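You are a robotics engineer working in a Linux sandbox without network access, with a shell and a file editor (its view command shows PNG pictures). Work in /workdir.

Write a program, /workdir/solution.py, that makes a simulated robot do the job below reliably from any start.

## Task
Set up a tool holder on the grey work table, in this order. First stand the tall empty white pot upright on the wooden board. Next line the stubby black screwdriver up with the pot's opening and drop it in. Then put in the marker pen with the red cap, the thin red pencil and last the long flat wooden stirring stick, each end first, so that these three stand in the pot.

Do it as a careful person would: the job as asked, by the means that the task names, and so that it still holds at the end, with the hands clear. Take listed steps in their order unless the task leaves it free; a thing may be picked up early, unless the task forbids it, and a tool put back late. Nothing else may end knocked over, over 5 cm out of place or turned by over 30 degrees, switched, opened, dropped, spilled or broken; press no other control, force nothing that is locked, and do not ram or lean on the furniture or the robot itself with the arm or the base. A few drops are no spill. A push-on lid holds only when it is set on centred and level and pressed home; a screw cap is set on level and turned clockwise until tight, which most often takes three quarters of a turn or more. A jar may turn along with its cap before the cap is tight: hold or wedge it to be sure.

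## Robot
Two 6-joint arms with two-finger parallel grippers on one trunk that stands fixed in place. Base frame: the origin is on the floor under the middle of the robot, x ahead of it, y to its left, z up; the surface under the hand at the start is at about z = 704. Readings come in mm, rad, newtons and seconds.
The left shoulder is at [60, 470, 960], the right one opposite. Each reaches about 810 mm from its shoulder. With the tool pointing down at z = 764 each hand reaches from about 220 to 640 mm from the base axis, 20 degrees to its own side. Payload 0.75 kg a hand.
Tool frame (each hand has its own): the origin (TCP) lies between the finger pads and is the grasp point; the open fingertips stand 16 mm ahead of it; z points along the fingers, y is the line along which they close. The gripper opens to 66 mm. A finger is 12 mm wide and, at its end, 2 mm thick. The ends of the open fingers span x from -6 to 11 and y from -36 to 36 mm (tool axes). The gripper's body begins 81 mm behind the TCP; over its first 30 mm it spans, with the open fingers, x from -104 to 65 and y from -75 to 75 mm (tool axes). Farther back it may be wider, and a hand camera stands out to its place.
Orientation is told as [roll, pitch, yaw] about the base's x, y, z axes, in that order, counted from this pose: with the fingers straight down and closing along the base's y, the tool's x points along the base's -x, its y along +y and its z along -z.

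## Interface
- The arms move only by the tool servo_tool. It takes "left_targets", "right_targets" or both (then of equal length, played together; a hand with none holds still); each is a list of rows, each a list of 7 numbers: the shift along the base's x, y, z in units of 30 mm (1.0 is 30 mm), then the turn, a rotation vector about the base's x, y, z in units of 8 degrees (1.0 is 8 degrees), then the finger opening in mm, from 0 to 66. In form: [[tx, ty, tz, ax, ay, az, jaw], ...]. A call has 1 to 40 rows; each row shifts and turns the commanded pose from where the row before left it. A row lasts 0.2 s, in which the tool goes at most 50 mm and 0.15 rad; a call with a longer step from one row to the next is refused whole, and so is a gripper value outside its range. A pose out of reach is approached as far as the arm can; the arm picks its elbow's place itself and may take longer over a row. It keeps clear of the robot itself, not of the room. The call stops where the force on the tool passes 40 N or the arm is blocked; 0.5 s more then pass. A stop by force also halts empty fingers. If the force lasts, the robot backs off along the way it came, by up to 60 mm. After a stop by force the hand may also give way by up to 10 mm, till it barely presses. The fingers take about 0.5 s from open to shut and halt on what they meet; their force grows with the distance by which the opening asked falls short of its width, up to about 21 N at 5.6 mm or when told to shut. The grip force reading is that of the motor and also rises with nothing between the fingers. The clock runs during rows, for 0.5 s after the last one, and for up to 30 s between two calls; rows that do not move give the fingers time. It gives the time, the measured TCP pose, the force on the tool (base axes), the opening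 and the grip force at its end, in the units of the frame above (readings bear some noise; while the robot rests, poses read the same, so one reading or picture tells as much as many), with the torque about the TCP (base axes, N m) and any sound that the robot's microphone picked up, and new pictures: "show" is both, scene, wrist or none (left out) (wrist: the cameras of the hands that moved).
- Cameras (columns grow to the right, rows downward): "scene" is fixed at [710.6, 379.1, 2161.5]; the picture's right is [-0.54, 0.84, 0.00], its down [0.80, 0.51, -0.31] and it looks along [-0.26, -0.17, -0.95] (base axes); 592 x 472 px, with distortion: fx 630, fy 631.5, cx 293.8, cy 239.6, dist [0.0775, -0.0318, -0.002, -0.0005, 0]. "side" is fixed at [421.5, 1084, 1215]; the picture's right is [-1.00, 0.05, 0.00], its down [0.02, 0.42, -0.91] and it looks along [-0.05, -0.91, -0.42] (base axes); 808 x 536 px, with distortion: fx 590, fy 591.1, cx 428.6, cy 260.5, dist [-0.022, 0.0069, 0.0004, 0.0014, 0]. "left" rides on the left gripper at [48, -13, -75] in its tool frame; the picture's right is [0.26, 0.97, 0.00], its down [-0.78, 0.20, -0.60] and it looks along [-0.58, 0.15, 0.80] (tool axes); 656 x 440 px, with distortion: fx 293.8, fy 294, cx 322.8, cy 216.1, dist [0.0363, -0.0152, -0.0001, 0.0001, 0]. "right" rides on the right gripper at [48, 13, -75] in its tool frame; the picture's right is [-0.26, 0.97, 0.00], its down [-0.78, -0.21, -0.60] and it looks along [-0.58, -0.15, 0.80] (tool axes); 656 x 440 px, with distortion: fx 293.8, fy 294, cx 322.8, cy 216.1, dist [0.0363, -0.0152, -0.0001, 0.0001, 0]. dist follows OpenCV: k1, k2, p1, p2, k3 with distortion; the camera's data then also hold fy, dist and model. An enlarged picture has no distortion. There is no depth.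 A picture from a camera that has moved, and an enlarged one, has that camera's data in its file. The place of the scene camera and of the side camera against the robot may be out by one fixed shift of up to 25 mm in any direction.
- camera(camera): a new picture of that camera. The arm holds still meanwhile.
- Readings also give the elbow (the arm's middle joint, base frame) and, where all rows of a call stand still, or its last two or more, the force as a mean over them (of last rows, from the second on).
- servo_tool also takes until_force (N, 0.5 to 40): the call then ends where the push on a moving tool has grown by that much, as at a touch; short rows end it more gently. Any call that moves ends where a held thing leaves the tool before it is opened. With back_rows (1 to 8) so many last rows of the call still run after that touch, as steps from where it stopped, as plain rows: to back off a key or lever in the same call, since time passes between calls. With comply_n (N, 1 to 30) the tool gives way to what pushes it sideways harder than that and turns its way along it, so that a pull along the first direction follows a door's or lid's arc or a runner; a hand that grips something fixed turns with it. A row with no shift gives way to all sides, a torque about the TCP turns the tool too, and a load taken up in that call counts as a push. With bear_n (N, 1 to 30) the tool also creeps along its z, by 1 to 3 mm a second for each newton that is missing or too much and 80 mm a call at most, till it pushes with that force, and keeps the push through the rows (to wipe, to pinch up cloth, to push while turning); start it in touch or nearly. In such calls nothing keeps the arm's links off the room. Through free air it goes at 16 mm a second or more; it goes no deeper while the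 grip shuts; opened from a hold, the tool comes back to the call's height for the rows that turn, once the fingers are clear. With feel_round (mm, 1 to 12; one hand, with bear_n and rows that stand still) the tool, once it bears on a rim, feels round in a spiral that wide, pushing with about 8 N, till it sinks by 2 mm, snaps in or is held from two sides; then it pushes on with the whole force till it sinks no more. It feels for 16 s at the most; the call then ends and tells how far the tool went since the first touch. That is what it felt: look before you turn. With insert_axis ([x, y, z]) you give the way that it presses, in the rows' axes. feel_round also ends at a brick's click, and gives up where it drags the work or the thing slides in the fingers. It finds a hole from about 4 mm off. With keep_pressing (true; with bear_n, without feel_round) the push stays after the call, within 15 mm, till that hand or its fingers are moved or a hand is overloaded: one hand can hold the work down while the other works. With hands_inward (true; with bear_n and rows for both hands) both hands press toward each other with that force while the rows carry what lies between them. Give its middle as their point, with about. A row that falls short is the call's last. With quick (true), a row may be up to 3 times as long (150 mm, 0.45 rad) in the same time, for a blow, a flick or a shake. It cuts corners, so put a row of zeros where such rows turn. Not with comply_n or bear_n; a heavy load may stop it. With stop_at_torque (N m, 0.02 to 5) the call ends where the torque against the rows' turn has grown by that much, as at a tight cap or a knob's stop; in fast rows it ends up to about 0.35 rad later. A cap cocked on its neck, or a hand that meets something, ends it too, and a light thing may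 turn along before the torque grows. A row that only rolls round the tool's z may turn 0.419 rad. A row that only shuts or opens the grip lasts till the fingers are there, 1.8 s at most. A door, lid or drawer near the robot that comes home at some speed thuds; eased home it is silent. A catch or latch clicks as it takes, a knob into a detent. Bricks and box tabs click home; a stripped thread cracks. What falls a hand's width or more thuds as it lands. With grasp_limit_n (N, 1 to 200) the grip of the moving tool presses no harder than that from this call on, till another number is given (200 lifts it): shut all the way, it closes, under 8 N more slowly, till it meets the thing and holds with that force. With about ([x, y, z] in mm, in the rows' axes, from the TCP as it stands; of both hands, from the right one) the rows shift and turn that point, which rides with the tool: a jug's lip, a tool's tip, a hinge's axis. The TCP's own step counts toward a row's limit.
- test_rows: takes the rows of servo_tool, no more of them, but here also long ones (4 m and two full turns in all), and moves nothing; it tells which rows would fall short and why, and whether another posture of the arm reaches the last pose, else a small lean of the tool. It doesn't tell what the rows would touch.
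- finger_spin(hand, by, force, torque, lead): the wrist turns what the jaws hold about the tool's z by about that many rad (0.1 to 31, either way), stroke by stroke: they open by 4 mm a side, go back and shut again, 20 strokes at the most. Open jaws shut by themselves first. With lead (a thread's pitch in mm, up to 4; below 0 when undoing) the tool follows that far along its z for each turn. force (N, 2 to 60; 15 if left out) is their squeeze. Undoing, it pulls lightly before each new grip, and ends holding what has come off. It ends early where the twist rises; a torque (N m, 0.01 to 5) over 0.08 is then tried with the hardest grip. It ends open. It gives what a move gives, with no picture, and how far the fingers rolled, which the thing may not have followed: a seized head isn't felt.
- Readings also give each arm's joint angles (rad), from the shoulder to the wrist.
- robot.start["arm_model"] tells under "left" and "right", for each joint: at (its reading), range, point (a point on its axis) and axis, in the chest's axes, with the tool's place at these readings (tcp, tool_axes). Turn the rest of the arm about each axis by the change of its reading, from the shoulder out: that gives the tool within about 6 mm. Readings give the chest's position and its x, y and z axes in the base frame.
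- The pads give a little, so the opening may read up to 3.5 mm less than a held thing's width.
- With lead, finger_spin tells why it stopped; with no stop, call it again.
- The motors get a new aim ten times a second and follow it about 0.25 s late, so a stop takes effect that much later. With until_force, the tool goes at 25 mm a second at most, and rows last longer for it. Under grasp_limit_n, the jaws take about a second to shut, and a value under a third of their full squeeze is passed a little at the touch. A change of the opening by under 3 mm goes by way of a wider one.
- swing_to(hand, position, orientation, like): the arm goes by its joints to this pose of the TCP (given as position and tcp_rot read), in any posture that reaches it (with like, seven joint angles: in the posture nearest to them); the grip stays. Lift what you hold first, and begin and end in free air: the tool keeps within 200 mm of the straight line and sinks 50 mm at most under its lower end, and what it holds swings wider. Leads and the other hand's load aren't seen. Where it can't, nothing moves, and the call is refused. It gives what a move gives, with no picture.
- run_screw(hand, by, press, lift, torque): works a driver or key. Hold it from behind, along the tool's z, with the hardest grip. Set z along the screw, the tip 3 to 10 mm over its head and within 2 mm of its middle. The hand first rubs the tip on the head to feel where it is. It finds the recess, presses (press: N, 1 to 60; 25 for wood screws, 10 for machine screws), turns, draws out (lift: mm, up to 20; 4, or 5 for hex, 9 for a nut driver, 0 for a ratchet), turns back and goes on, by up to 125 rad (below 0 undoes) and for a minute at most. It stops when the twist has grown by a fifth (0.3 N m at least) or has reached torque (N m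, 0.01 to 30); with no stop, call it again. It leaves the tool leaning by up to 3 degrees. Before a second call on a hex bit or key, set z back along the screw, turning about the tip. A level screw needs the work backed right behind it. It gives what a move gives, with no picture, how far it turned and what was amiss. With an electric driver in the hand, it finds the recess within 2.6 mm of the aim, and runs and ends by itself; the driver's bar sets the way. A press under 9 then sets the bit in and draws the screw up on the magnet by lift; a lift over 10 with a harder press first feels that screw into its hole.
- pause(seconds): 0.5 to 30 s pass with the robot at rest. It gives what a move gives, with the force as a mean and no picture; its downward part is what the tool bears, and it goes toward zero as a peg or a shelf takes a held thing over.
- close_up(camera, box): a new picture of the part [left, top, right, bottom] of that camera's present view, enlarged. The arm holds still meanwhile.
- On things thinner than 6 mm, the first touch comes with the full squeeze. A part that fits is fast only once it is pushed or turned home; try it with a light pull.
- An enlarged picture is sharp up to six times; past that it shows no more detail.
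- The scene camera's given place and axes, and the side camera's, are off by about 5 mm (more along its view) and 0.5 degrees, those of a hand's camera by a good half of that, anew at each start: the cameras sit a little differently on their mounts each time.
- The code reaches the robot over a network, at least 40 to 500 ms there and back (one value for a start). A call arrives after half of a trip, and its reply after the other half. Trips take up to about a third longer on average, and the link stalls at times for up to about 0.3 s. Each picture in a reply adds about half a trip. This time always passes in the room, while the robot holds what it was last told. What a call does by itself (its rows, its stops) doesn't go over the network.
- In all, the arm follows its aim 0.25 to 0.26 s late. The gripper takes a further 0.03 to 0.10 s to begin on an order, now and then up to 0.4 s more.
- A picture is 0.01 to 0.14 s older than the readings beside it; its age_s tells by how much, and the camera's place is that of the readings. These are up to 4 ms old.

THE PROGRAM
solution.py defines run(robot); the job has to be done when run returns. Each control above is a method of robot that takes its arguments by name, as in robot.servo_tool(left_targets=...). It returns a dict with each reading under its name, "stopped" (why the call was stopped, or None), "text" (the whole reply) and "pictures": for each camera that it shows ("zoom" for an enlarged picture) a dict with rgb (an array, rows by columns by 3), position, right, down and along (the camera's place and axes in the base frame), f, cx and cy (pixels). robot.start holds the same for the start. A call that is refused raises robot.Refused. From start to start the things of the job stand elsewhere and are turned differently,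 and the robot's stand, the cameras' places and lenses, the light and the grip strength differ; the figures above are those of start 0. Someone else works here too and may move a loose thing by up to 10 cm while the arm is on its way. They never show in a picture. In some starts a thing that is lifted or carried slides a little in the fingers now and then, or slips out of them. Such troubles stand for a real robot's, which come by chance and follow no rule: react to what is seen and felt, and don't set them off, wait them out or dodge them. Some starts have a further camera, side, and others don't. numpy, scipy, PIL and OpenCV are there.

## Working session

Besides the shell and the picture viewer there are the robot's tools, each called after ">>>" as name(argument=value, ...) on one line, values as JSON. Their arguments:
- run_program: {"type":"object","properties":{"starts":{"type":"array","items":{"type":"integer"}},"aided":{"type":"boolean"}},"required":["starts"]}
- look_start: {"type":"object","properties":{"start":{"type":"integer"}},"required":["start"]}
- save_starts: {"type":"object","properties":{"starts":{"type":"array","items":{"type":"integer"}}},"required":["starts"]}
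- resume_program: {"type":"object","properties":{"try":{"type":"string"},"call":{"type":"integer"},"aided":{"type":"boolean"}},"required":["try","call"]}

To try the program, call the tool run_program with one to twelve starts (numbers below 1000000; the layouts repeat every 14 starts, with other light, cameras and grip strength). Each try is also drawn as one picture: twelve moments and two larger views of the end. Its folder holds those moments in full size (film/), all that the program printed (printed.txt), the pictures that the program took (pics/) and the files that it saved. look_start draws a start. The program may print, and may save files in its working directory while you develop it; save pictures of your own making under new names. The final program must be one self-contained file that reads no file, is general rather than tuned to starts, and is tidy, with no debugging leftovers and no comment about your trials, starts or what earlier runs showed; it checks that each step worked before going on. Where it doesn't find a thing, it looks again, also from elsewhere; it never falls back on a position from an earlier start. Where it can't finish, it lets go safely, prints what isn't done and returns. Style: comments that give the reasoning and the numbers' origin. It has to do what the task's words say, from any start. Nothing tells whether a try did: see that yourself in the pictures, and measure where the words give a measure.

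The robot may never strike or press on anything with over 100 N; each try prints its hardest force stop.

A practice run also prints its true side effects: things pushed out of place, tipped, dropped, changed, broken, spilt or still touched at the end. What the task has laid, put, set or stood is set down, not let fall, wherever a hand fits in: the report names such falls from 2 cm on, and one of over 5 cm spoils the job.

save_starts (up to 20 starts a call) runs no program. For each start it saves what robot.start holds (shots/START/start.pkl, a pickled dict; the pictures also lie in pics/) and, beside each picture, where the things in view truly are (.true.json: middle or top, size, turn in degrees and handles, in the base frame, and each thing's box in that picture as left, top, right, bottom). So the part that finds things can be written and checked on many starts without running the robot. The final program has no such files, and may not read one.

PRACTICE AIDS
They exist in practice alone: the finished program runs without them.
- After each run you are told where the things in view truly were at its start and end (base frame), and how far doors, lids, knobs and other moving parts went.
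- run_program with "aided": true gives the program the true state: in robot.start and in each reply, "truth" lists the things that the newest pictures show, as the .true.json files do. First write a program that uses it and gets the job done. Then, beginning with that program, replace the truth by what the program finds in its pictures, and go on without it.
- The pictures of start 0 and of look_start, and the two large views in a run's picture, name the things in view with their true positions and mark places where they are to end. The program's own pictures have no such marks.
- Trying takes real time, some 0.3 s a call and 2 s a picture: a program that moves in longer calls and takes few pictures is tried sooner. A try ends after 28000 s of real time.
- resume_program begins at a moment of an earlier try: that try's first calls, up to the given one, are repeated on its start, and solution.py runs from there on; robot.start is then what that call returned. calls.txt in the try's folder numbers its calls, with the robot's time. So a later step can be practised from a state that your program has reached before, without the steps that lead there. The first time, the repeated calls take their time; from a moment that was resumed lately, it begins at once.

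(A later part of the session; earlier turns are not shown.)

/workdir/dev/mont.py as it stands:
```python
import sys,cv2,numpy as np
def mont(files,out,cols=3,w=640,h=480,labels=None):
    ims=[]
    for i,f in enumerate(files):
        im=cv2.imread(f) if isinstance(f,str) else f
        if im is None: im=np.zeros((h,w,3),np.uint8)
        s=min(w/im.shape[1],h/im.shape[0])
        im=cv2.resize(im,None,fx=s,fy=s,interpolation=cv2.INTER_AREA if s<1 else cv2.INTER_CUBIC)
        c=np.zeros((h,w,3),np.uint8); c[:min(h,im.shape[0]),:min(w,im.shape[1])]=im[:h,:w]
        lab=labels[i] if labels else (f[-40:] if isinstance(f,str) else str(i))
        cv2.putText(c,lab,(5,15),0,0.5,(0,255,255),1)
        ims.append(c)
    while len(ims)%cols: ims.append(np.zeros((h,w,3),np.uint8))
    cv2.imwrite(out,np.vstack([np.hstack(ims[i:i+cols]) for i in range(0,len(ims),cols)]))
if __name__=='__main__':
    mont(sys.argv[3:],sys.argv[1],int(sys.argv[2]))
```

View /tmp/a.png

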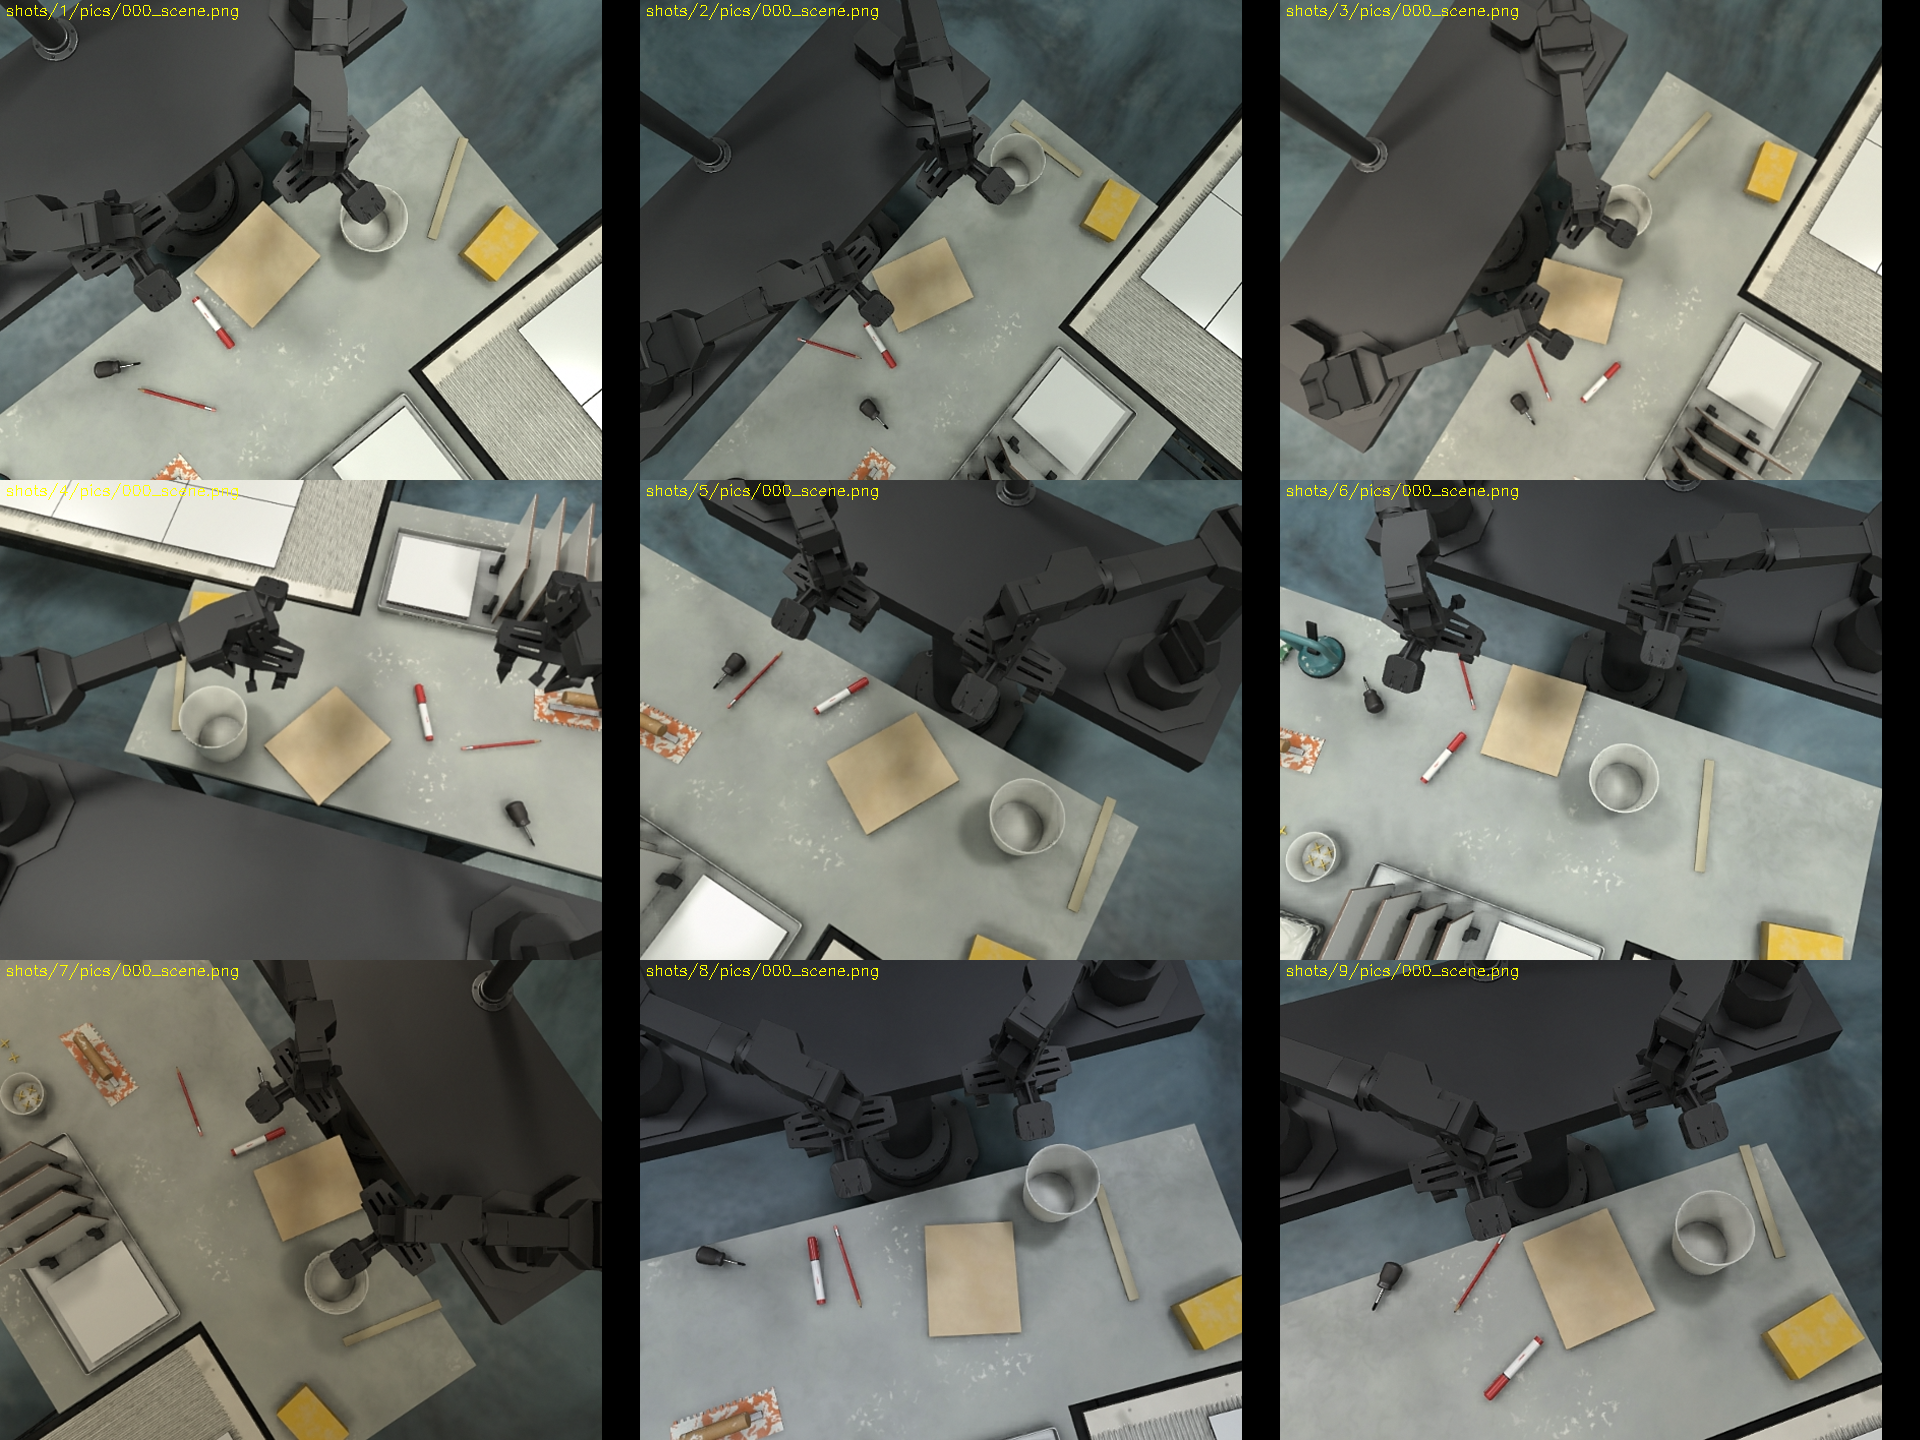

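View /tmp/b.png

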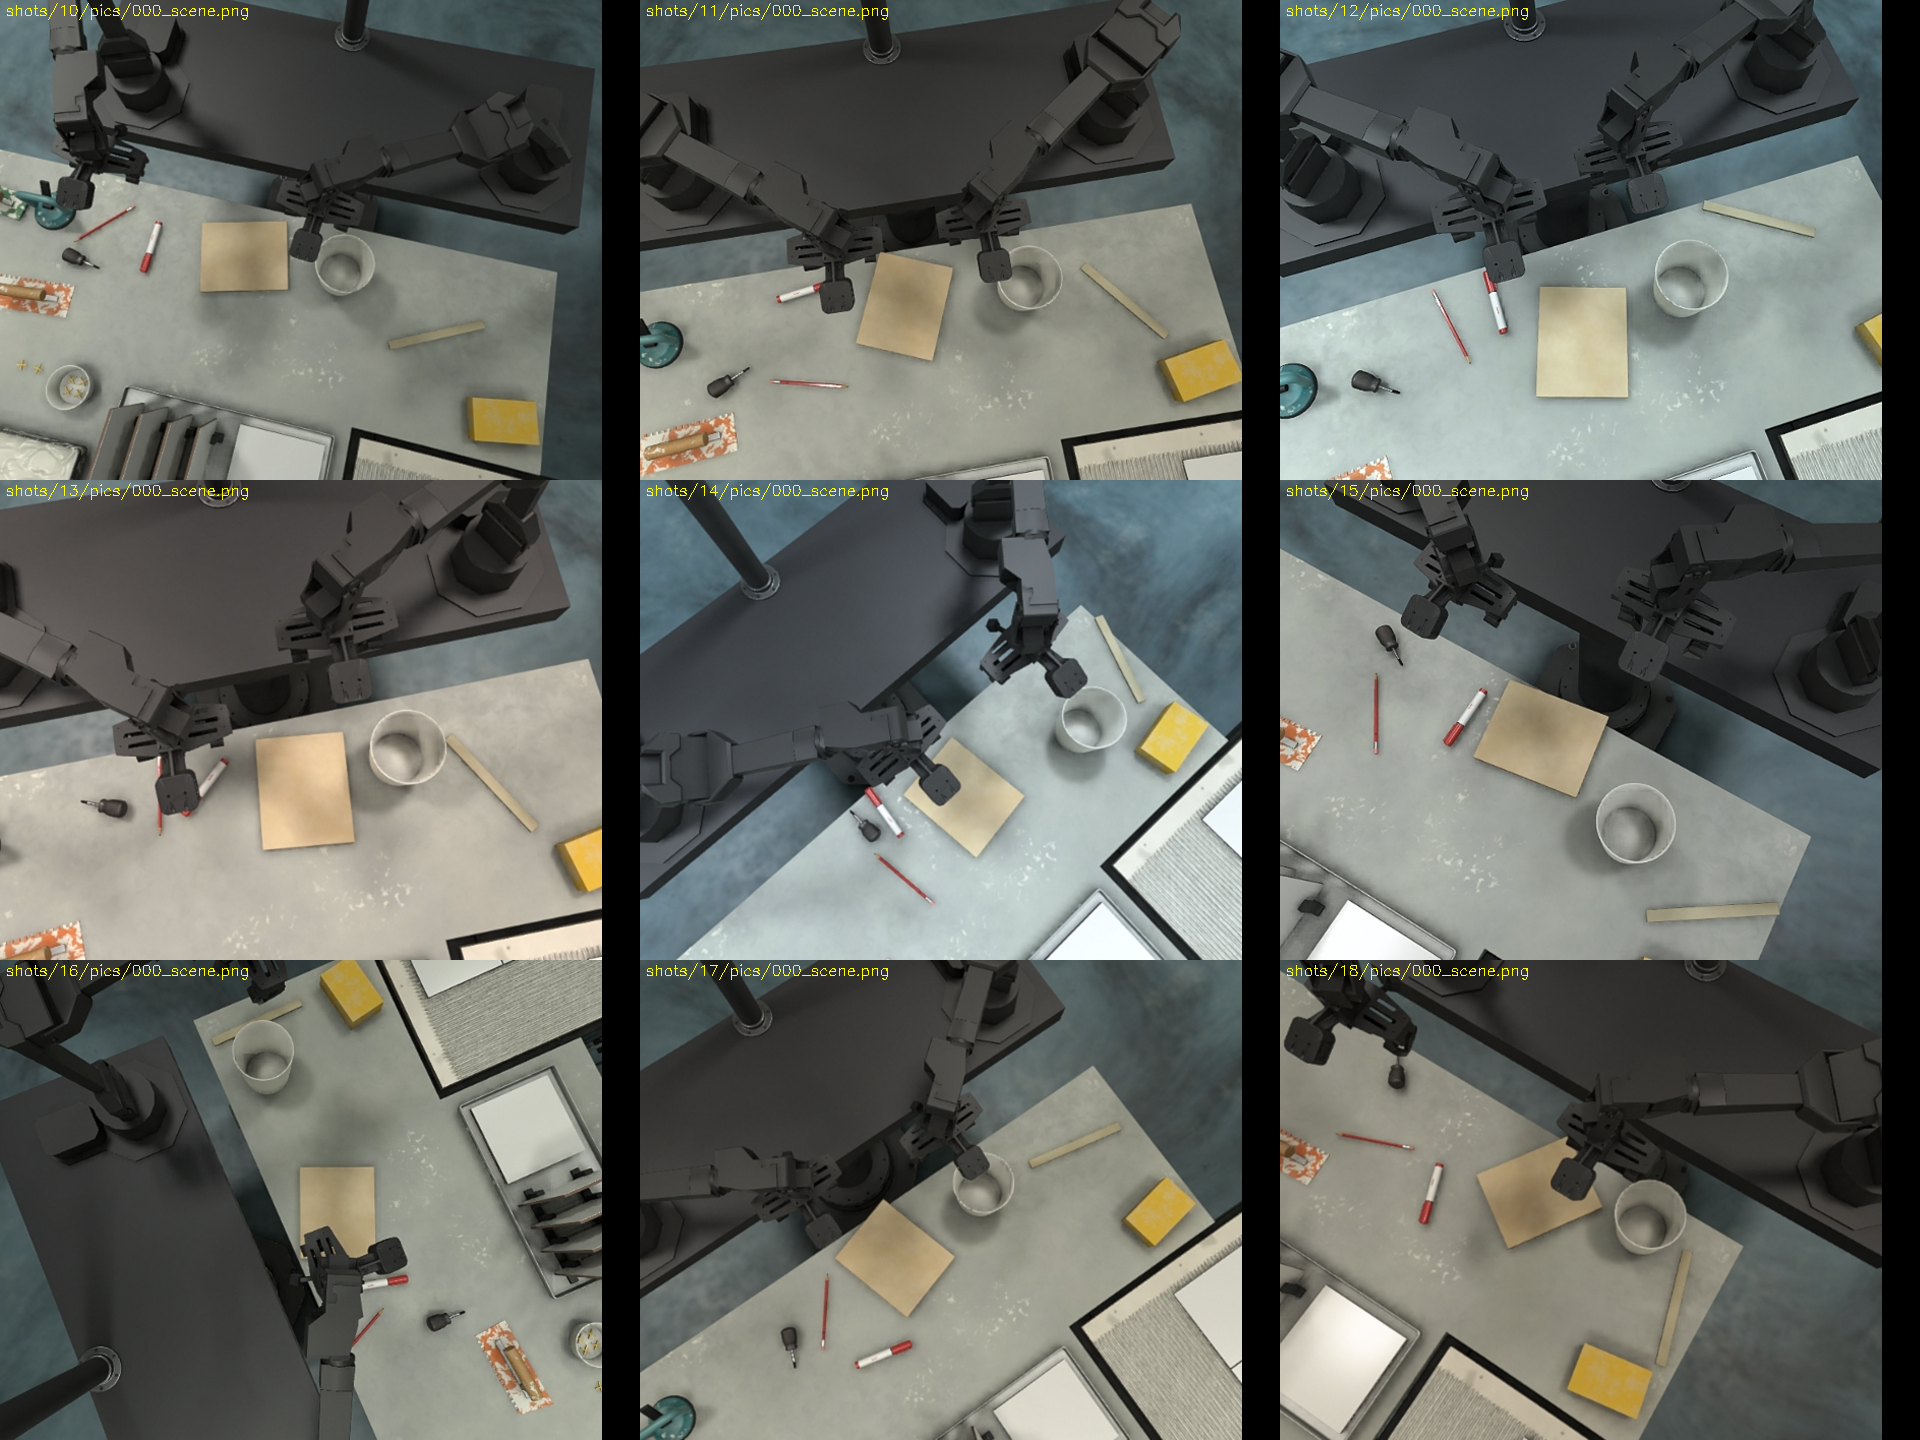

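```bash
cd /workdir; cat > dev/summ.py <<'E'
import pickle,json,glob,os,sys
for s in sorted(int(x) for x in os.listdir('shots')):
    d=pickle.load(open(f'shots/{s}/start.pkl','rb'))
    print('==',s,'side' in d['pictures'],d['left_position'],d['right_position'], d['pictures']['scene']['position'],d['pictures']['scene']['f'], d['pictures']['side']['position'] if 'side' in d['pictures'] else '')
    T={}
    for f in glob.glob(f'shots/{s}/pics/*.true.json'):
        for t in json.load(open(f))['things']:
            T.setdefault(t['name'],[t,[]])[1].append(f.split('_')[-1].split('.')[0])
    if s<14 or s==14:
      print('   ','; '.join(f"{n[:8]} {[int(v) for v in T[n][0].get('centre',[])]} {T[n][0].get('yaw')}" for n in sorted(T)))
E
python3 dev/summ.py; grep -h -o '"name": "[^"]*"' shots/*/pics/*.true.json | sort | uniq -c; python3 -c "
import json
for t in json.load(open('shots/4/pics/000_side.true.json'))['things']: print(t)"
```

```text
== 0 True [317.2, 272.8, 1132.2] [344.1, -82.3, 1019.1] [ 710.6  379.1 2161.5] 630.0 [ 421.5 1084.  1215. ]
    marker p [364, -133, 713] 176.0; mixing p [526, 339, 769] 16.0; pencil [505, -195, 708] -170.0; sample b [458, 29, 710] -172.0; stirring [466, 543, 708] -21.0; stubby s [353, -187, 720] -175.0
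== 1 True [361.5, 209.7, 1052.6] [283.4, -63.3, 1086.0] [ 498.1   63.9 1886.8] 518.7 [ -39.5  913.8 1238.1]
    marker p [430, -120, 713] 0.0; mixing p [471, 279, 769] -174.0; pencil [512, -280, 708] -144.0; sample b [389, 36, 710] 98.0; stirring [519, 475, 708] 123.0; stubby s [377, -335, 720] 61.0
== 2 True [306.2, 285.3, 1096.8] [289.6, 21.7, 1020.0] [ 457.5   79.5 1869.8] 425.3 [1014.4  797.9 1212.3]
    marker p [402, -93, 713] -14.0; mixing p [365, 486, 769] 38.0; pencil [307, -186, 708] 24.0; sample b [381, 100, 710] 66.0; stirring [393, 610, 708] 2.0; stubby s [510, -226, 720] -4.0
== 3 True [333.6, 120.0, 1020.0] [332.9, -119.7, 1020.3] [ 410.7  -40.5 2239.5] 563.5 [1279.3  -45.9 1246.5]
    marker p [585, -186, 713] 77.0; mixing p [403, 213, 769] -82.0; pencil [427, -245, 708] 144.0; sample b [415, -41, 710] 17.0; stirring [438, 470, 708] -101.0; stubby s [451, -349, 720] -22.0
== 4 True [345.5, 78.2, 1019.6] [443.6, -343.1, 1048.1] [ -23.9 -114.8 1799.4] 509.5 [ 691.9  738.3 1224.2]
    marker p [509, -245, 713] 21.0; mixing p [333, 179, 769] -178.0; notched  [600, -584, 739] -86.0; pencil [476, -419, 708] -69.0; sample b [381, -52, 710] 147.0; stirring [439, 316, 708] -164.0; stubby s [312, -480, 720] -143.0; tiling s [630, 275, 727] None
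== 5 True [341.8, 241.6, 1080.3] [349.2, -59.5, 1019.3] [ 666.   328.  1794.6] 526.1 [ 987.7  771.  1123. ]
    marker p [380, -97, 713] 156.0; mixing p [431, 372, 769] 57.0; pencil [446, -285, 708] 175.0; sample b [465, 92, 710] -28.0; stirring [397, 521, 708] 6.0; stubby s [465, -342, 720] -4.0
== 6 True [281.0, 73.0, 1058.2] [407.8, -256.2, 1020.5] [ 644.3   49.8 1820.4] 496.8 [ 815.1  664.8 1258.6]
    marker p [555, -293, 713] 162.0; mixing p [486, 91, 769] 78.0; pencil [361, -325, 708] -144.0; sample b [407, -137, 710] 2.0; stirring [482, 283, 708] 10.0; stubby s [476, -505, 720] -133.0
== 7 True [302.2, 290.0, 1140.4] [290.0, -1.7, 1050.1] [ 448.6  256.4 2194.2] 630.0 [ 280.8  980.8 1283.5]
    marker p [389, -24, 713] 171.0; mixing p [418, 339, 769] 97.0; pencil [474, -193, 708] -103.0; sample b [345, 134, 710] 170.0; stirring [359, 495, 708] -11.0; stubby s [305, -129, 720] -103.0
== 8 True [324.0, 143.2, 1020.1] [335.7, -112.7, 1020.4] [ 671.2  -68.9 1838.1] 550.3 [1105.6  502.4 1232.6]
    marker p [458, -258, 713] 177.0; mixing p [427, 238, 769] 2.0; pencil [463, -198, 708] 5.0; sample b [550, 37, 710] -12.0; stirring [550, 337, 708] -1.0; stubby s [390, -435, 720] 63.0
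== 9 True [323.0, 146.0, 1040.5] [327.3, -134.8, 1019.9] [ 674.5  -90.8 1777. ] 559.8 [1518.8  311.6 1311.6]
    marker p [554, -194, 713] -61.0; mixing p [460, 213, 769] -131.0; pencil [365, -202, 708] -49.0; sample b [442, -13, 710] 4.0; stirring [411, 364, 708] -8.0; stubby s [335, -377, 720] -41.0
== 10 True [353.6, 30.0, 1018.9] [357.3, -360.3, 1051.6] [ 625.2   39.3 1905.2] 470.7 [1165.2  403.1 1306.6]
    lifter l [359, -650, 766] None; marker p [418, -383, 713] 1.0; mixing p [378, 102, 769] 111.0; pencil [384, -516, 708] -43.0; sample b [388, -146, 710] -76.0; stirring [473, 360, 708] 116.0; stubby s [491, -536, 720] 80.0; suction  [380, -650, 760] -90.0
== 11 True [329.1, 130.8, 1020.6] [331.8, -123.7, 1020.0] [ 579.4   12.1 1917.7] 510.7 [ 968.8 -639.2 1339.7]
    marker p [315, -263, 713] 98.0; mixing p [386, 234, 769] -111.0; pencil [522, -279, 708] 76.0; sample b [384, -40, 710] -22.0; stirring [453, 461, 708] 38.0; stubby s [485, -446, 720] 116.0
== 12 True [287.2, 42.4, 1052.1] [312.2, -166.9, 1062.2] [ 625.3 -136.5 1865.4] 563.1 [ 500.8  891.4 1204.5]
    marker p [332, -227, 713] -180.0; mixing p [424, 144, 769] -7.0; pencil [351, -327, 708] 13.0; sample b [462, -81, 710] -18.0; stirring [325, 360, 708] 57.0; stubby s [424, -487, 720] 55.0
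== 13 True [261.7, 125.3, 1085.6] [333.3, -119.9, 1019.2] [ 522.2   38.  1831.8] 549.3 [ 635.1  883.  1139.1]
    marker p [355, -146, 713] -47.0; mixing p [375, 244, 769] -174.0; pencil [343, -235, 708] -8.0; sample b [400, 47, 710] 173.0; stirring [458, 413, 708] 29.0; stubby s [352, -345, 720] -112.0
== 14 True [356.4, 219.0, 1043.9] [353.2, -27.1, 1017.8] [ 512.1  -58.3 1827.7] 463.3 [1095.4  691.2 1239.8]
    marker p [364, -133, 713] 176.0; mixing p [526, 339, 769] 16.0; pencil [505, -195, 708] -170.0; sample b [458, 29, 710] -172.0; stirring [466, 543, 708] -21.0; stubby s [353, -187, 720] -175.0
== 15 True [296.7, 193.4, 1119.5] [342.1, -90.0, 1019.1] [ 693.3  279.4 1820.9] 579.5 [1238.1  368.3 1235.5]
== 16 True [365.9, 468.9, 1135.6] [289.9, -4.5, 1019.0] [ 269.1   43.2 1868.7] 477.7 [ 507.7 1094.8 1156.1]
== 17 True [318.8, 155.1, 1059.5] [272.2, -100.5, 1089.8] [ 575.2  -14.2 2228. ] 630.0 [ 924.6 -619.3 1265.1]
== 18 True [345.2, 79.6, 1019.7] [382.3, -302.7, 1072.4] [ 606.1  179.6 1793.3] 513.4 [1169.4 -320.8 1272.2]
== 19 True [301.3, 187.1, 1121.3] [288.6, -28.8, 1055.3] [ 427.6  173.9 1869.7] 521.5 [1185.7  451.2 1223.7]
      4 "name": "lifter lever"
     80 "name": "marker pen"
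     80 "name": "mixing pot"
      4 "name": "notched spreader"
     80 "name": "pencil"
     80 "name": "sample board"
     80 "name": "stirring stick"
     80 "name": "stubby screwdriver"
      4 "name": "suction lifter"
      8 "name": "tiling sponge"
{'name': 'mixing pot', 'centre': [333.0, 179.0, 769.0], 'size': [136.0, 133.0, 130.0], 'yaw': -178.0, 'tilt': 0, 'foot_top_z': [704.0, 834.0], 'box': [398, 272, 500, 400]}
{'name': 'sample board', 'centre': [381.0, -52.0, 710.0], 'size': [220.0, 180.0, 12.0], 'yaw': 147.0, 'tilt': 0, 'foot_top_z': [704.0, 716.0], 'box': [273, 280, 409, 342]}
{'name': 'stubby screwdriver', 'centre': [312.0, -480.0, 720.0], 'size': [95.0, 36.0, 33.0], 'yaw': -143.0, 'tilt': 0, 'foot_top_z': [704.0, 737.0], 'handles': [[333.0, -464.0, 720.0]], 'box': [289, 211, 317, 227]}
{'name': 'marker pen', 'centre': [509.0, -245.0, 713.0], 'size': [135.0, 20.0, 18.0], 'yaw': 21.0, 'tilt': 0, 'foot_top_z': [704.0, 722.0], 'box': [214, 262, 279, 297]}
{'name': 'pencil', 'centre': [476.0, -419.0, 708.0], 'size': [172.0, 8.0, 8.0], 'yaw': -69.0, 'tilt': 0, 'foot_top_z': [704.0, 712.0], 'box': [217, 234, 268, 256]}
{'name': 'stirring stick', 'centre': [439.0, 316.0, 708.0], 'size': [240.0, 22.0, 8.0], 'yaw': -164.0, 'tilt': 0, 'foot_top_z': [704.0, 712.0], 'box': [347, 407, 502, 531]}
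{'name': 'notched spreader', 'centre': [600.0, -584.0, 739.0], 'size': [207.0, 80.0, 70.0], 'yaw': -86.0, 'tilt': 0, 'foot_top_z': [704.0, 774.0], 'box': [140, 196, 199, 251]}
{'name': 'tiling sponge', 'centre': [630.0, 275.0, 727.0], 'corners': [[680.0, 218.0, 742.0], [657.0, 345.0, 742.0], [580.0, 332.0, 711.0], [603.0, 205.0, 742.0]], 'top_z': 749.0, 'box': [190, 422, 332, 552]}
```

```bash
cd /workdir; python3 dev/mont.py /tmp/a.png 3 $(for i in 1 2 3 4 5 6 7 8 9; do echo shots/$i/pics/000_side.png; done)
```

```text
(no output)
```

View /tmp/a.png

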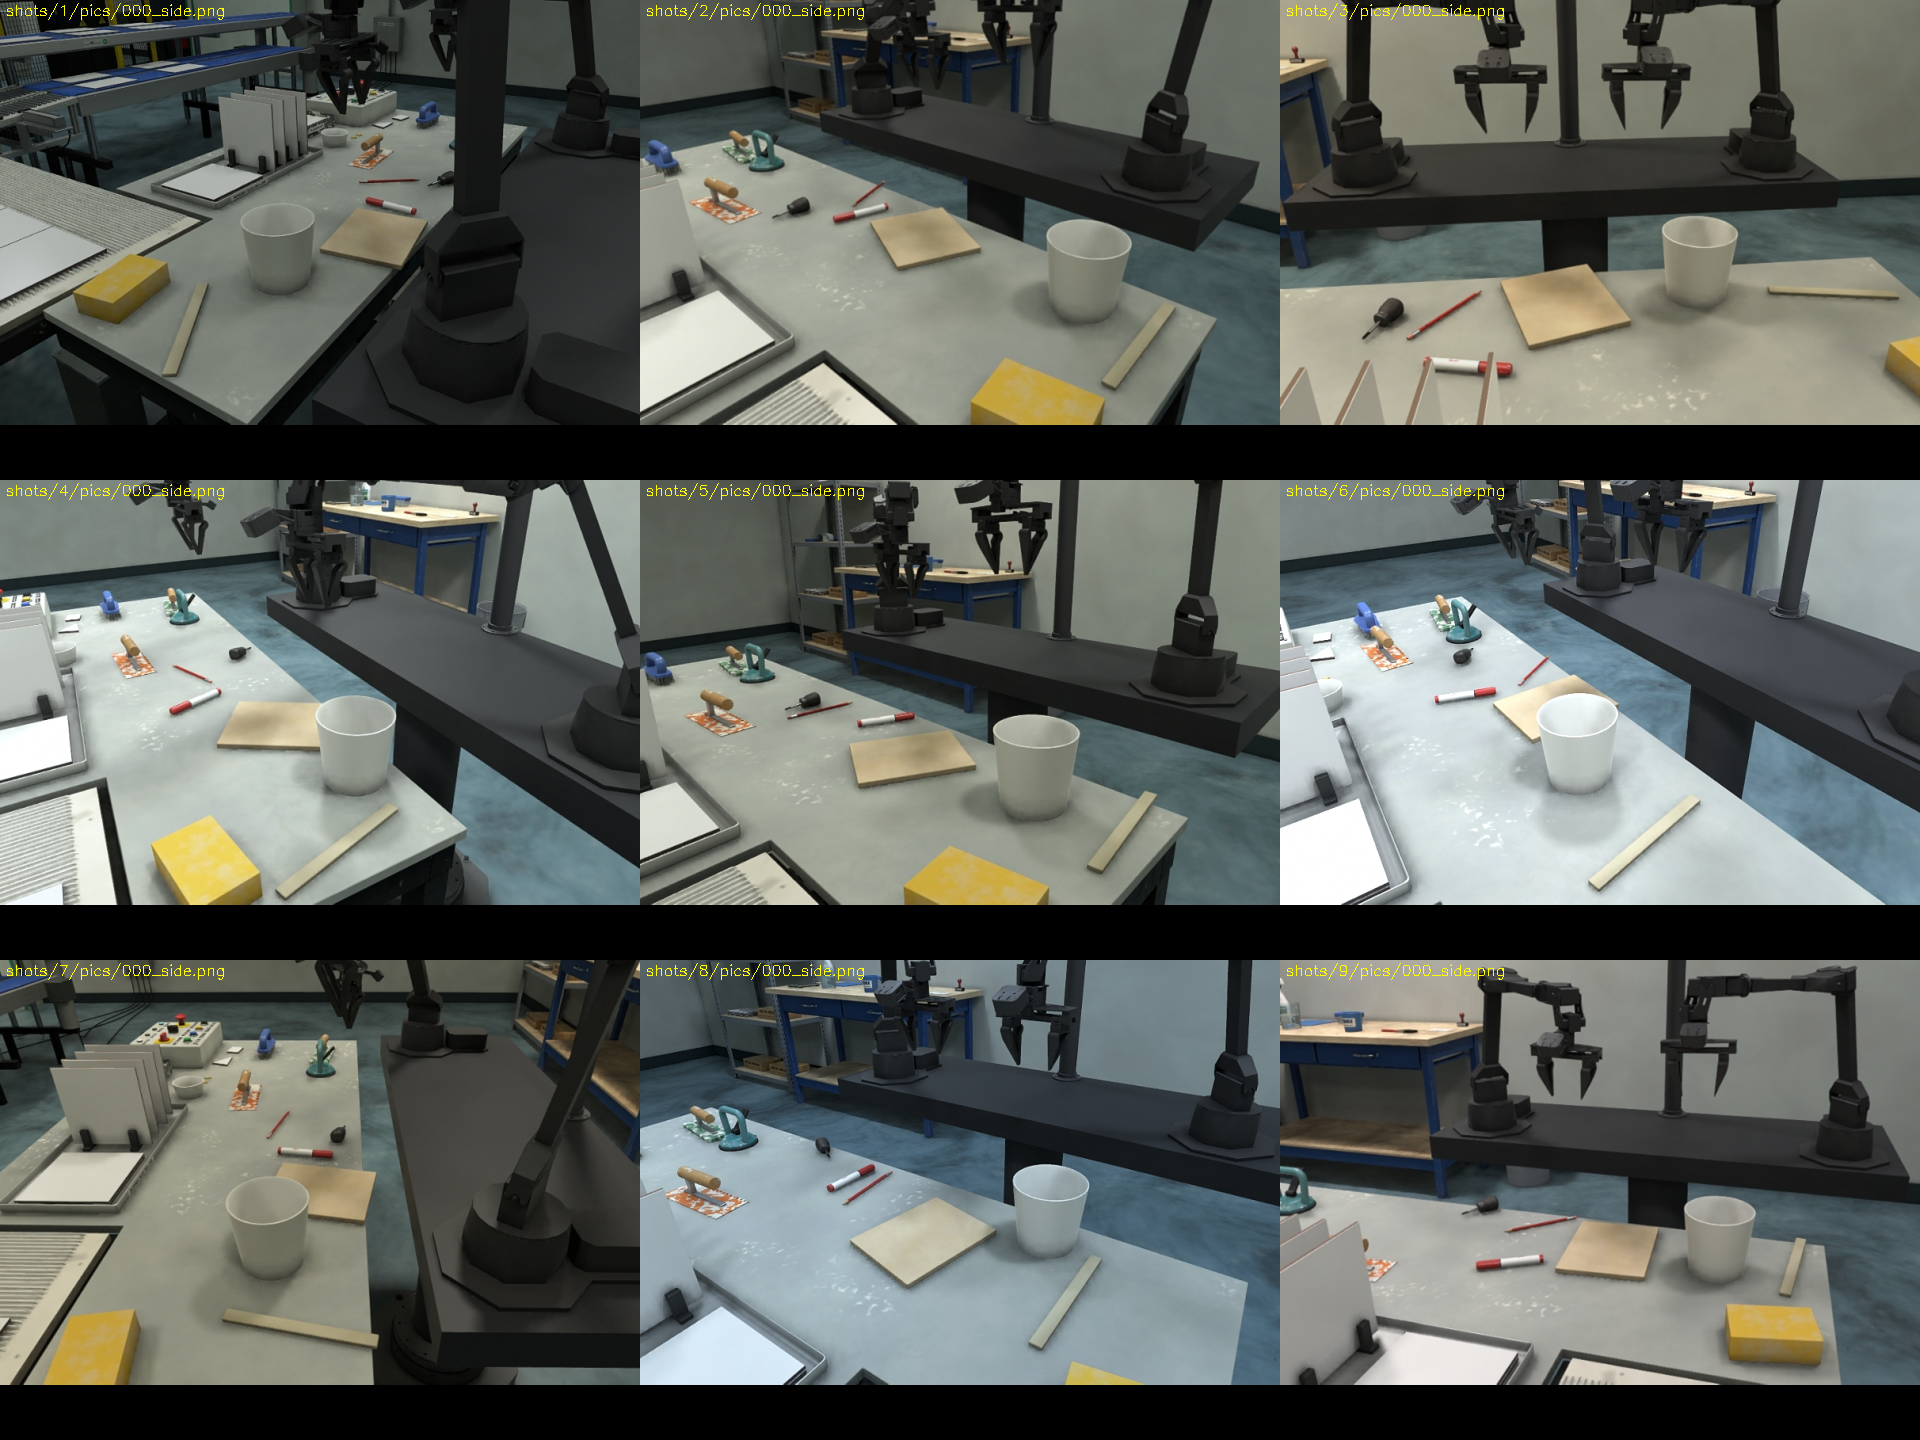

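```bash
cd /workdir; cat > dev/common.py <<'E'
import pickle,json,glob,os,sys,numpy as np,cv2
sys.path.insert(0,'/workdir/dev'); sys.path.insert(0,'/workdir')
from mont import mont
np.set_printoptions(precision=2,suppress=True,linewidth=160)
def load(s):
    d=pickle.load(open(f'/workdir/shots/{s}/start.pkl','rb'))
    T={}
    for f in glob.glob(f'/workdir/shots/{s}/pics/*.true.json'):
        for t in json.load(open(f))['things']: T[t['name']]=t
    return d,T
def proj(p,X):
    X=np.atleast_2d(X)-p['position']; R=np.array([p['right'],p['down'],p['along']])
    c=X@R.T; x=c[:,0]/c[:,2]; y=c[:,1]/c[:,2]
    k=p.get('dist'); 
    if k is not None:
        r=x*x+y*y; g=1+k[0]*r+k[1]*r*r+k[4]*r**3
        x,y=x*g+2*k[2]*x*y+k[3]*(r+2*x*x),y*g+k[2]*(r+2*y*y)+2*k[3]*x*y
    return np.c_[p['f']*x+p['cx'],p.get('fy',p['f'])*y+p['cy']]
def rect(t,z=None):
    a=np.radians(t['yaw']); u=np.array([np.cos(a),np.sin(a),0]); v=np.array([-u[1],u[0],0]); c=np.array(t['centre'],float)
    if z is not None: c[2]=z
    return np.array([c+u*i*t['size'][0]/2+v*j*t['size'][1]/2 for i,j in((1,1),(-1,1),(-1,-1),(1,-1))])
def circ(c,r,z,n=48):
    a=np.linspace(0,2*np.pi,n); return np.c_[c[0]+r*np.cos(a),c[1]+r*np.sin(a),np.full(n,z)]
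def draw(p,T):
    im=p['rgb'][:,:,::-1].copy()
    for n,t in T.items():
        if n=='mixing pot': L=[circ(t['centre'],66.5,t['foot_top_z'][1])]
        elif n=='sample board': L=[rect(t,716)]
        elif 'size' in t: L=[rect(t)]
        else: continue
        for P in L: cv2.polylines(im,[(proj(p,P)*16).astype(np.int32)],True,(255,0,255),1,cv2.LINE_AA,4)
    return im
E
cat > /tmp/t.py <<'E'
import sys; sys.path.insert(0,'/workdir/dev')
from common import *
ims=[];lab=[]
for s in (1,3,8):
    d,T=load(s)
    for c in('left','right','scene'):
        ims.append(draw(d['pictures'][c],T)); lab.append(f'{s} {c}')
mont(ims,'/tmp/a.png',3,656,440,lab)
E
python3 /tmp/t.py
```

```text
(no output)
```

View /tmp/a.png

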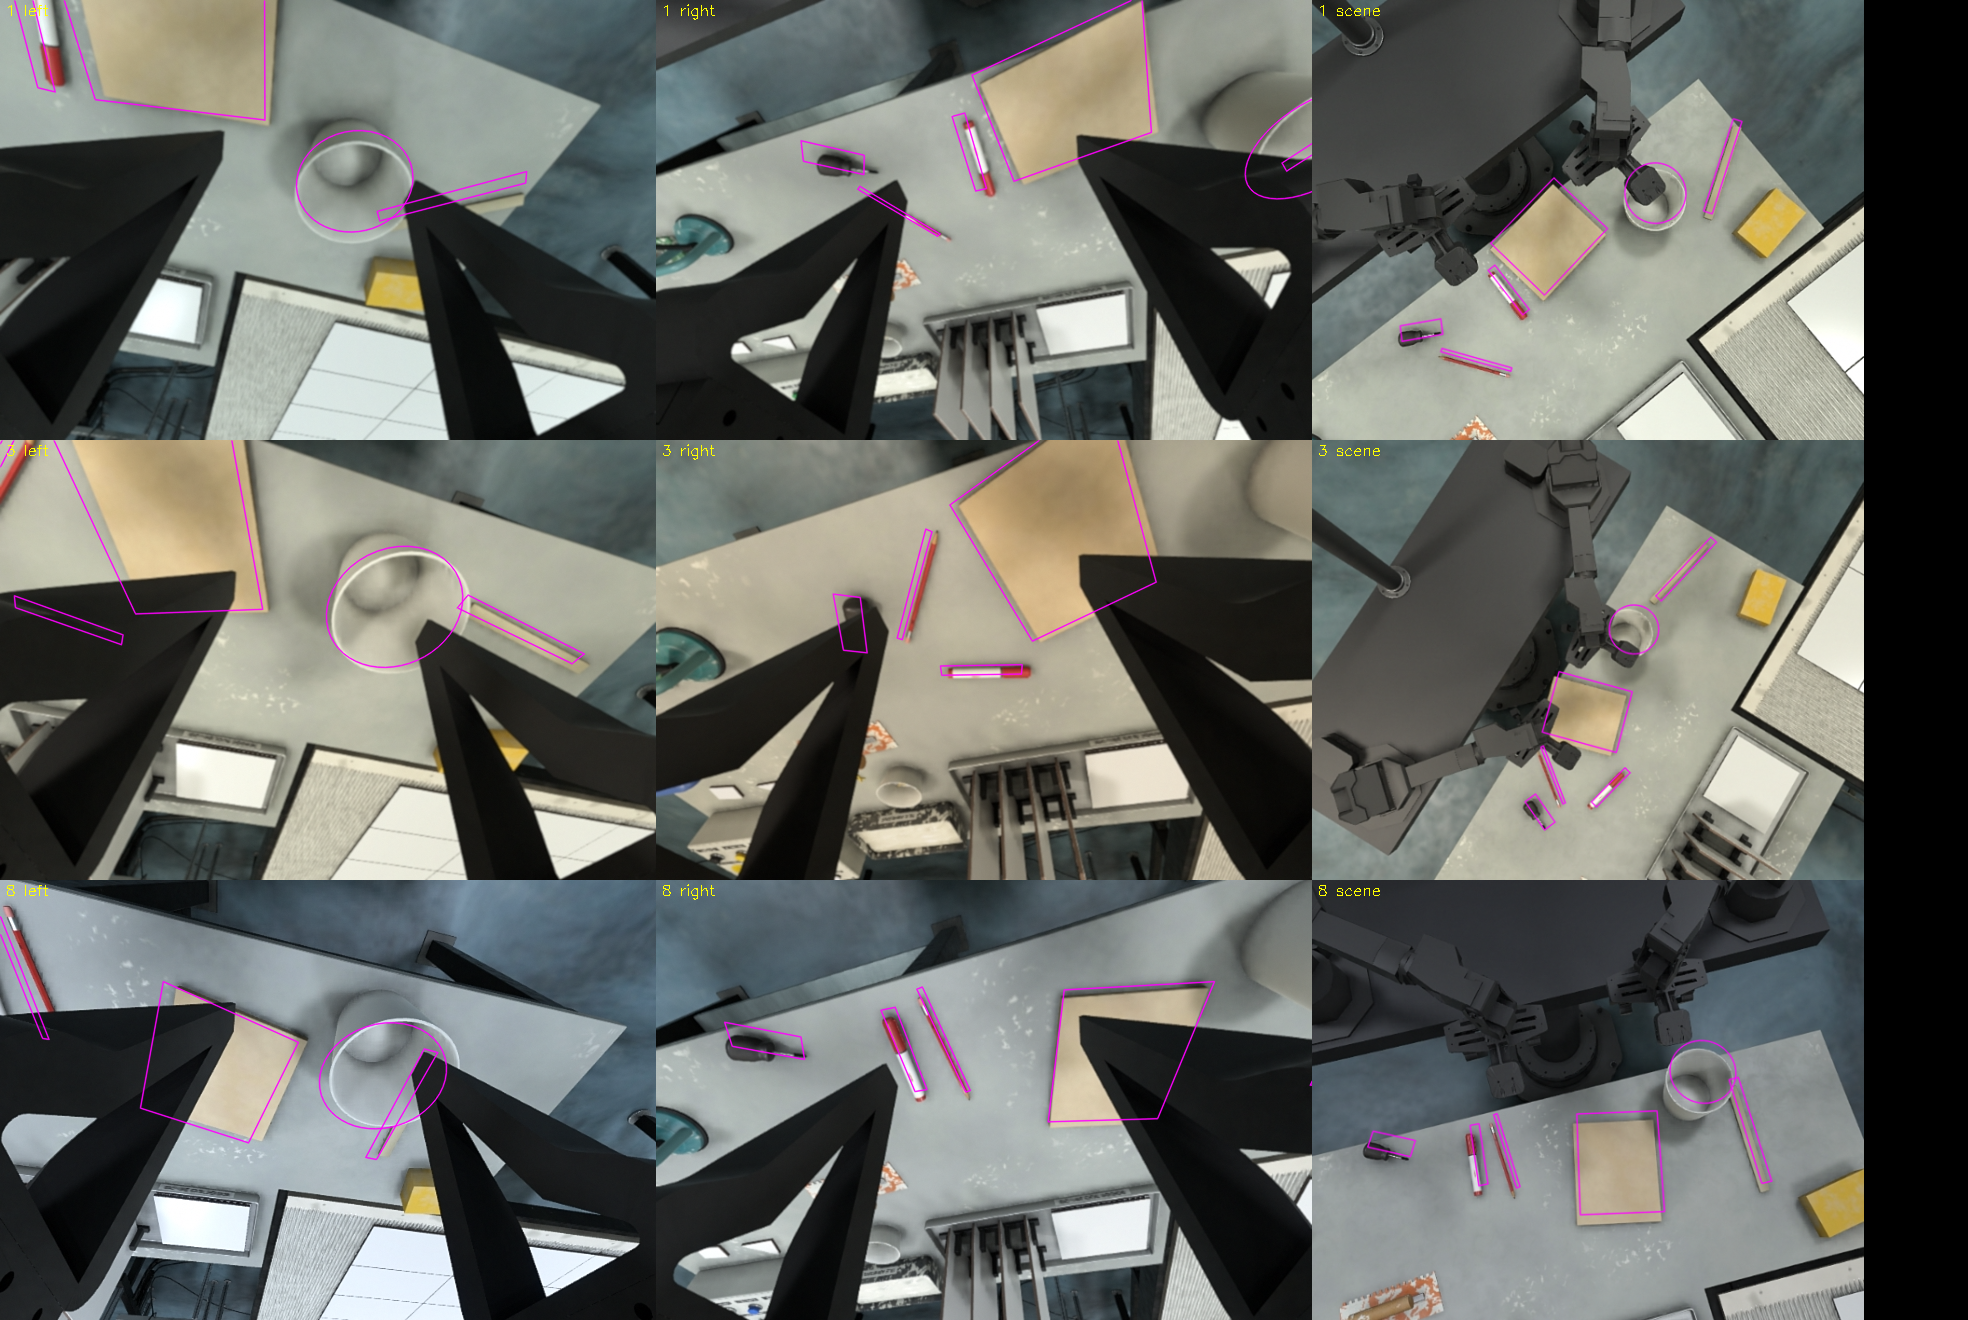

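```bash
cd /workdir; cat > dev/explib.py <<'E'
import numpy as np, cv2, pickle, time
from scipy.spatial.transform import Rotation as Rot
np.set_printoptions(precision=2,suppress=True,linewidth=160)
DOWN=np.diag([-1.,1.,-1.])
def rot_of(rpy): return Rot.from_euler('xyz',rpy).as_matrix()@DOWN
def rpy_of(R): return Rot.from_matrix(R@DOWN).as_euler('xyz')
def rv(v): return Rot.from_rotvec(v).as_matrix()
LOG=[]
class X:
    def __init__(s,robot):
        s.r=robot; s.last=robot.start; s.jaw={'left':66,'right':66}
        s.cmd={h:s.pose(h) for h in('left','right')}
        LOG.append(('start',{},robot.start))
    def pose(s,h): return np.array(s.last[h+'_position'],float),rot_of(s.last[h+'_tcp_rot'])
    def call(s,name,**k):
        r=getattr(s.r,name)(**k); LOG.append((name,k,r))
        if 'left_position' in r: s.last=r
        return r
    def rows(s,h,p,R,jaw=None,step=30,astep=.12,hold=0):
        p0,R0=s.cmd[h]; d=np.array(p,float)-p0; w=Rot.from_matrix(R@R0.T).as_rotvec()
        n=max(1,int(np.ceil(max(np.linalg.norm(d)/step,np.linalg.norm(w)/astep))))
        if jaw is not None: s.jaw[h]=jaw
        return [list(d/n/30)+list(np.degrees(w)/n/8)+[s.jaw[h]]]*n+[[0]*6+[s.jaw[h]]]*hold
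    def go(s,h,p,R,jaw=None,step=30,astep=.12,hold=0,tag='',**k):
        rows=s.rows(h,p,R,jaw,step,astep,hold)
        for i in range(0,len(rows),40):
            r=s.call('servo_tool',**{h+'_targets':rows[i:i+40]},**k)
        s.cmd[h]=(np.array(p,float),R)
        pm,Rm=s.pose(h)
        print(tag,h,'t',r['t'],'cmd',np.array(p,float),'err',pm-p,np.degrees(Rot.from_matrix(Rm@R.T).as_rotvec()),'F',r[h+'_ft_force'],'w',r[h+'_gripper_width'],r[h+'_finger_force'],r['stopped'])
        return r
    def zoom(s,cam,P,half):
        p=s.r.start['pictures'][cam]; c=np.array([p['right'],p['down'],p['along']])@(np.array(P)-p['position'])
        u,v=p['f']*c[0]/c[2]+p['cx'],p['f']*c[1]/c[2]+p['cy']; h=half*p['f']/c[2]
        H,W=p['rgb'].shape[:2]
        return s.call('close_up',camera=cam,box=[int(max(0,u-h)),int(max(0,v-h)),int(min(W,u+h)),int(min(H,v+h))])
    def save(s): pickle.dump(LOG,open('log.pkl','wb'))
E
cat > dev/exp1.py <<'E'
def run(robot):
    x=X(robot)
    try:
        T={t['name']:t for t in robot.start['truth']} if isinstance(robot.start['truth'],list) else None
        print(robot.start['truth'])
        for n in ('mixing pot','stubby screwdriver','marker pen','pencil','stirring stick'):
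            r=x.zoom('side',T[n]['centre'],T[n]['size'][0]*.7)
        print({k:v for k,v in r.items() if k!='pictures'}, {k:(v if k!='rgb' else v.shape) for k,v in r['pictures']['zoom'].items()})
        h='right'
        p,R=x.cmd[h]
        for i in range(3): x.go(h,p,R,tag='hold')
        x.zoom('side',p+[0,0,60],130)
        x.go(h,[400,-200,1000],DOWN)
        print(x.last['text'])
        for i in range(2): x.go(h,[400,-200,1000],DOWN,tag='hold')
        x.go(h,[400,-200,1000],rv([0,0,np.pi/2])@DOWN); x.zoom('side',[400,-200,1060],130)
        x.go(h,[400,-200,1000],rv([0,0,np.pi/2])@DOWN,jaw=0,show='wrist'); x.zoom('side',[400,-200,1060],130)
        x.go(h,[400,-200,1000],DOWN,show='wrist'); x.zoom('side',[400,-200,1060],130)
        x.go(h,[550,-80,800],DOWN,jaw=30,show='wrist')
        x.go(h,[500,-120,760],DOWN)
        x.go(h,[500,-120,735],DOWN,step=10)
        for z in range(731,700,-3): x.go(h,[500,-120,z],DOWN)
        x.zoom('side',[500,-120,720],60)
        x.go(h,[500,-120,750],DOWN,step=10)
        r=x.go(h,[500,-120,690],DOWN,step=5,until_force=4); print(r['text'])
        x.go(h,[500,-120,690],DOWN,tag='hold')
        x.go(h,[500,-120,790],DOWN,tag='up100')
        rows=[[1,0,0,0,0,0,30]]*10
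        print(robot.test_rows(right_targets=rows))
        r=x.call('camera',camera='scene'); print({k:v for k,v in r.items() if k!='pictures'})
    finally: x.save()
E
cat dev/explib.py dev/exp1.py > solution.py
```

```text
(no output)
```

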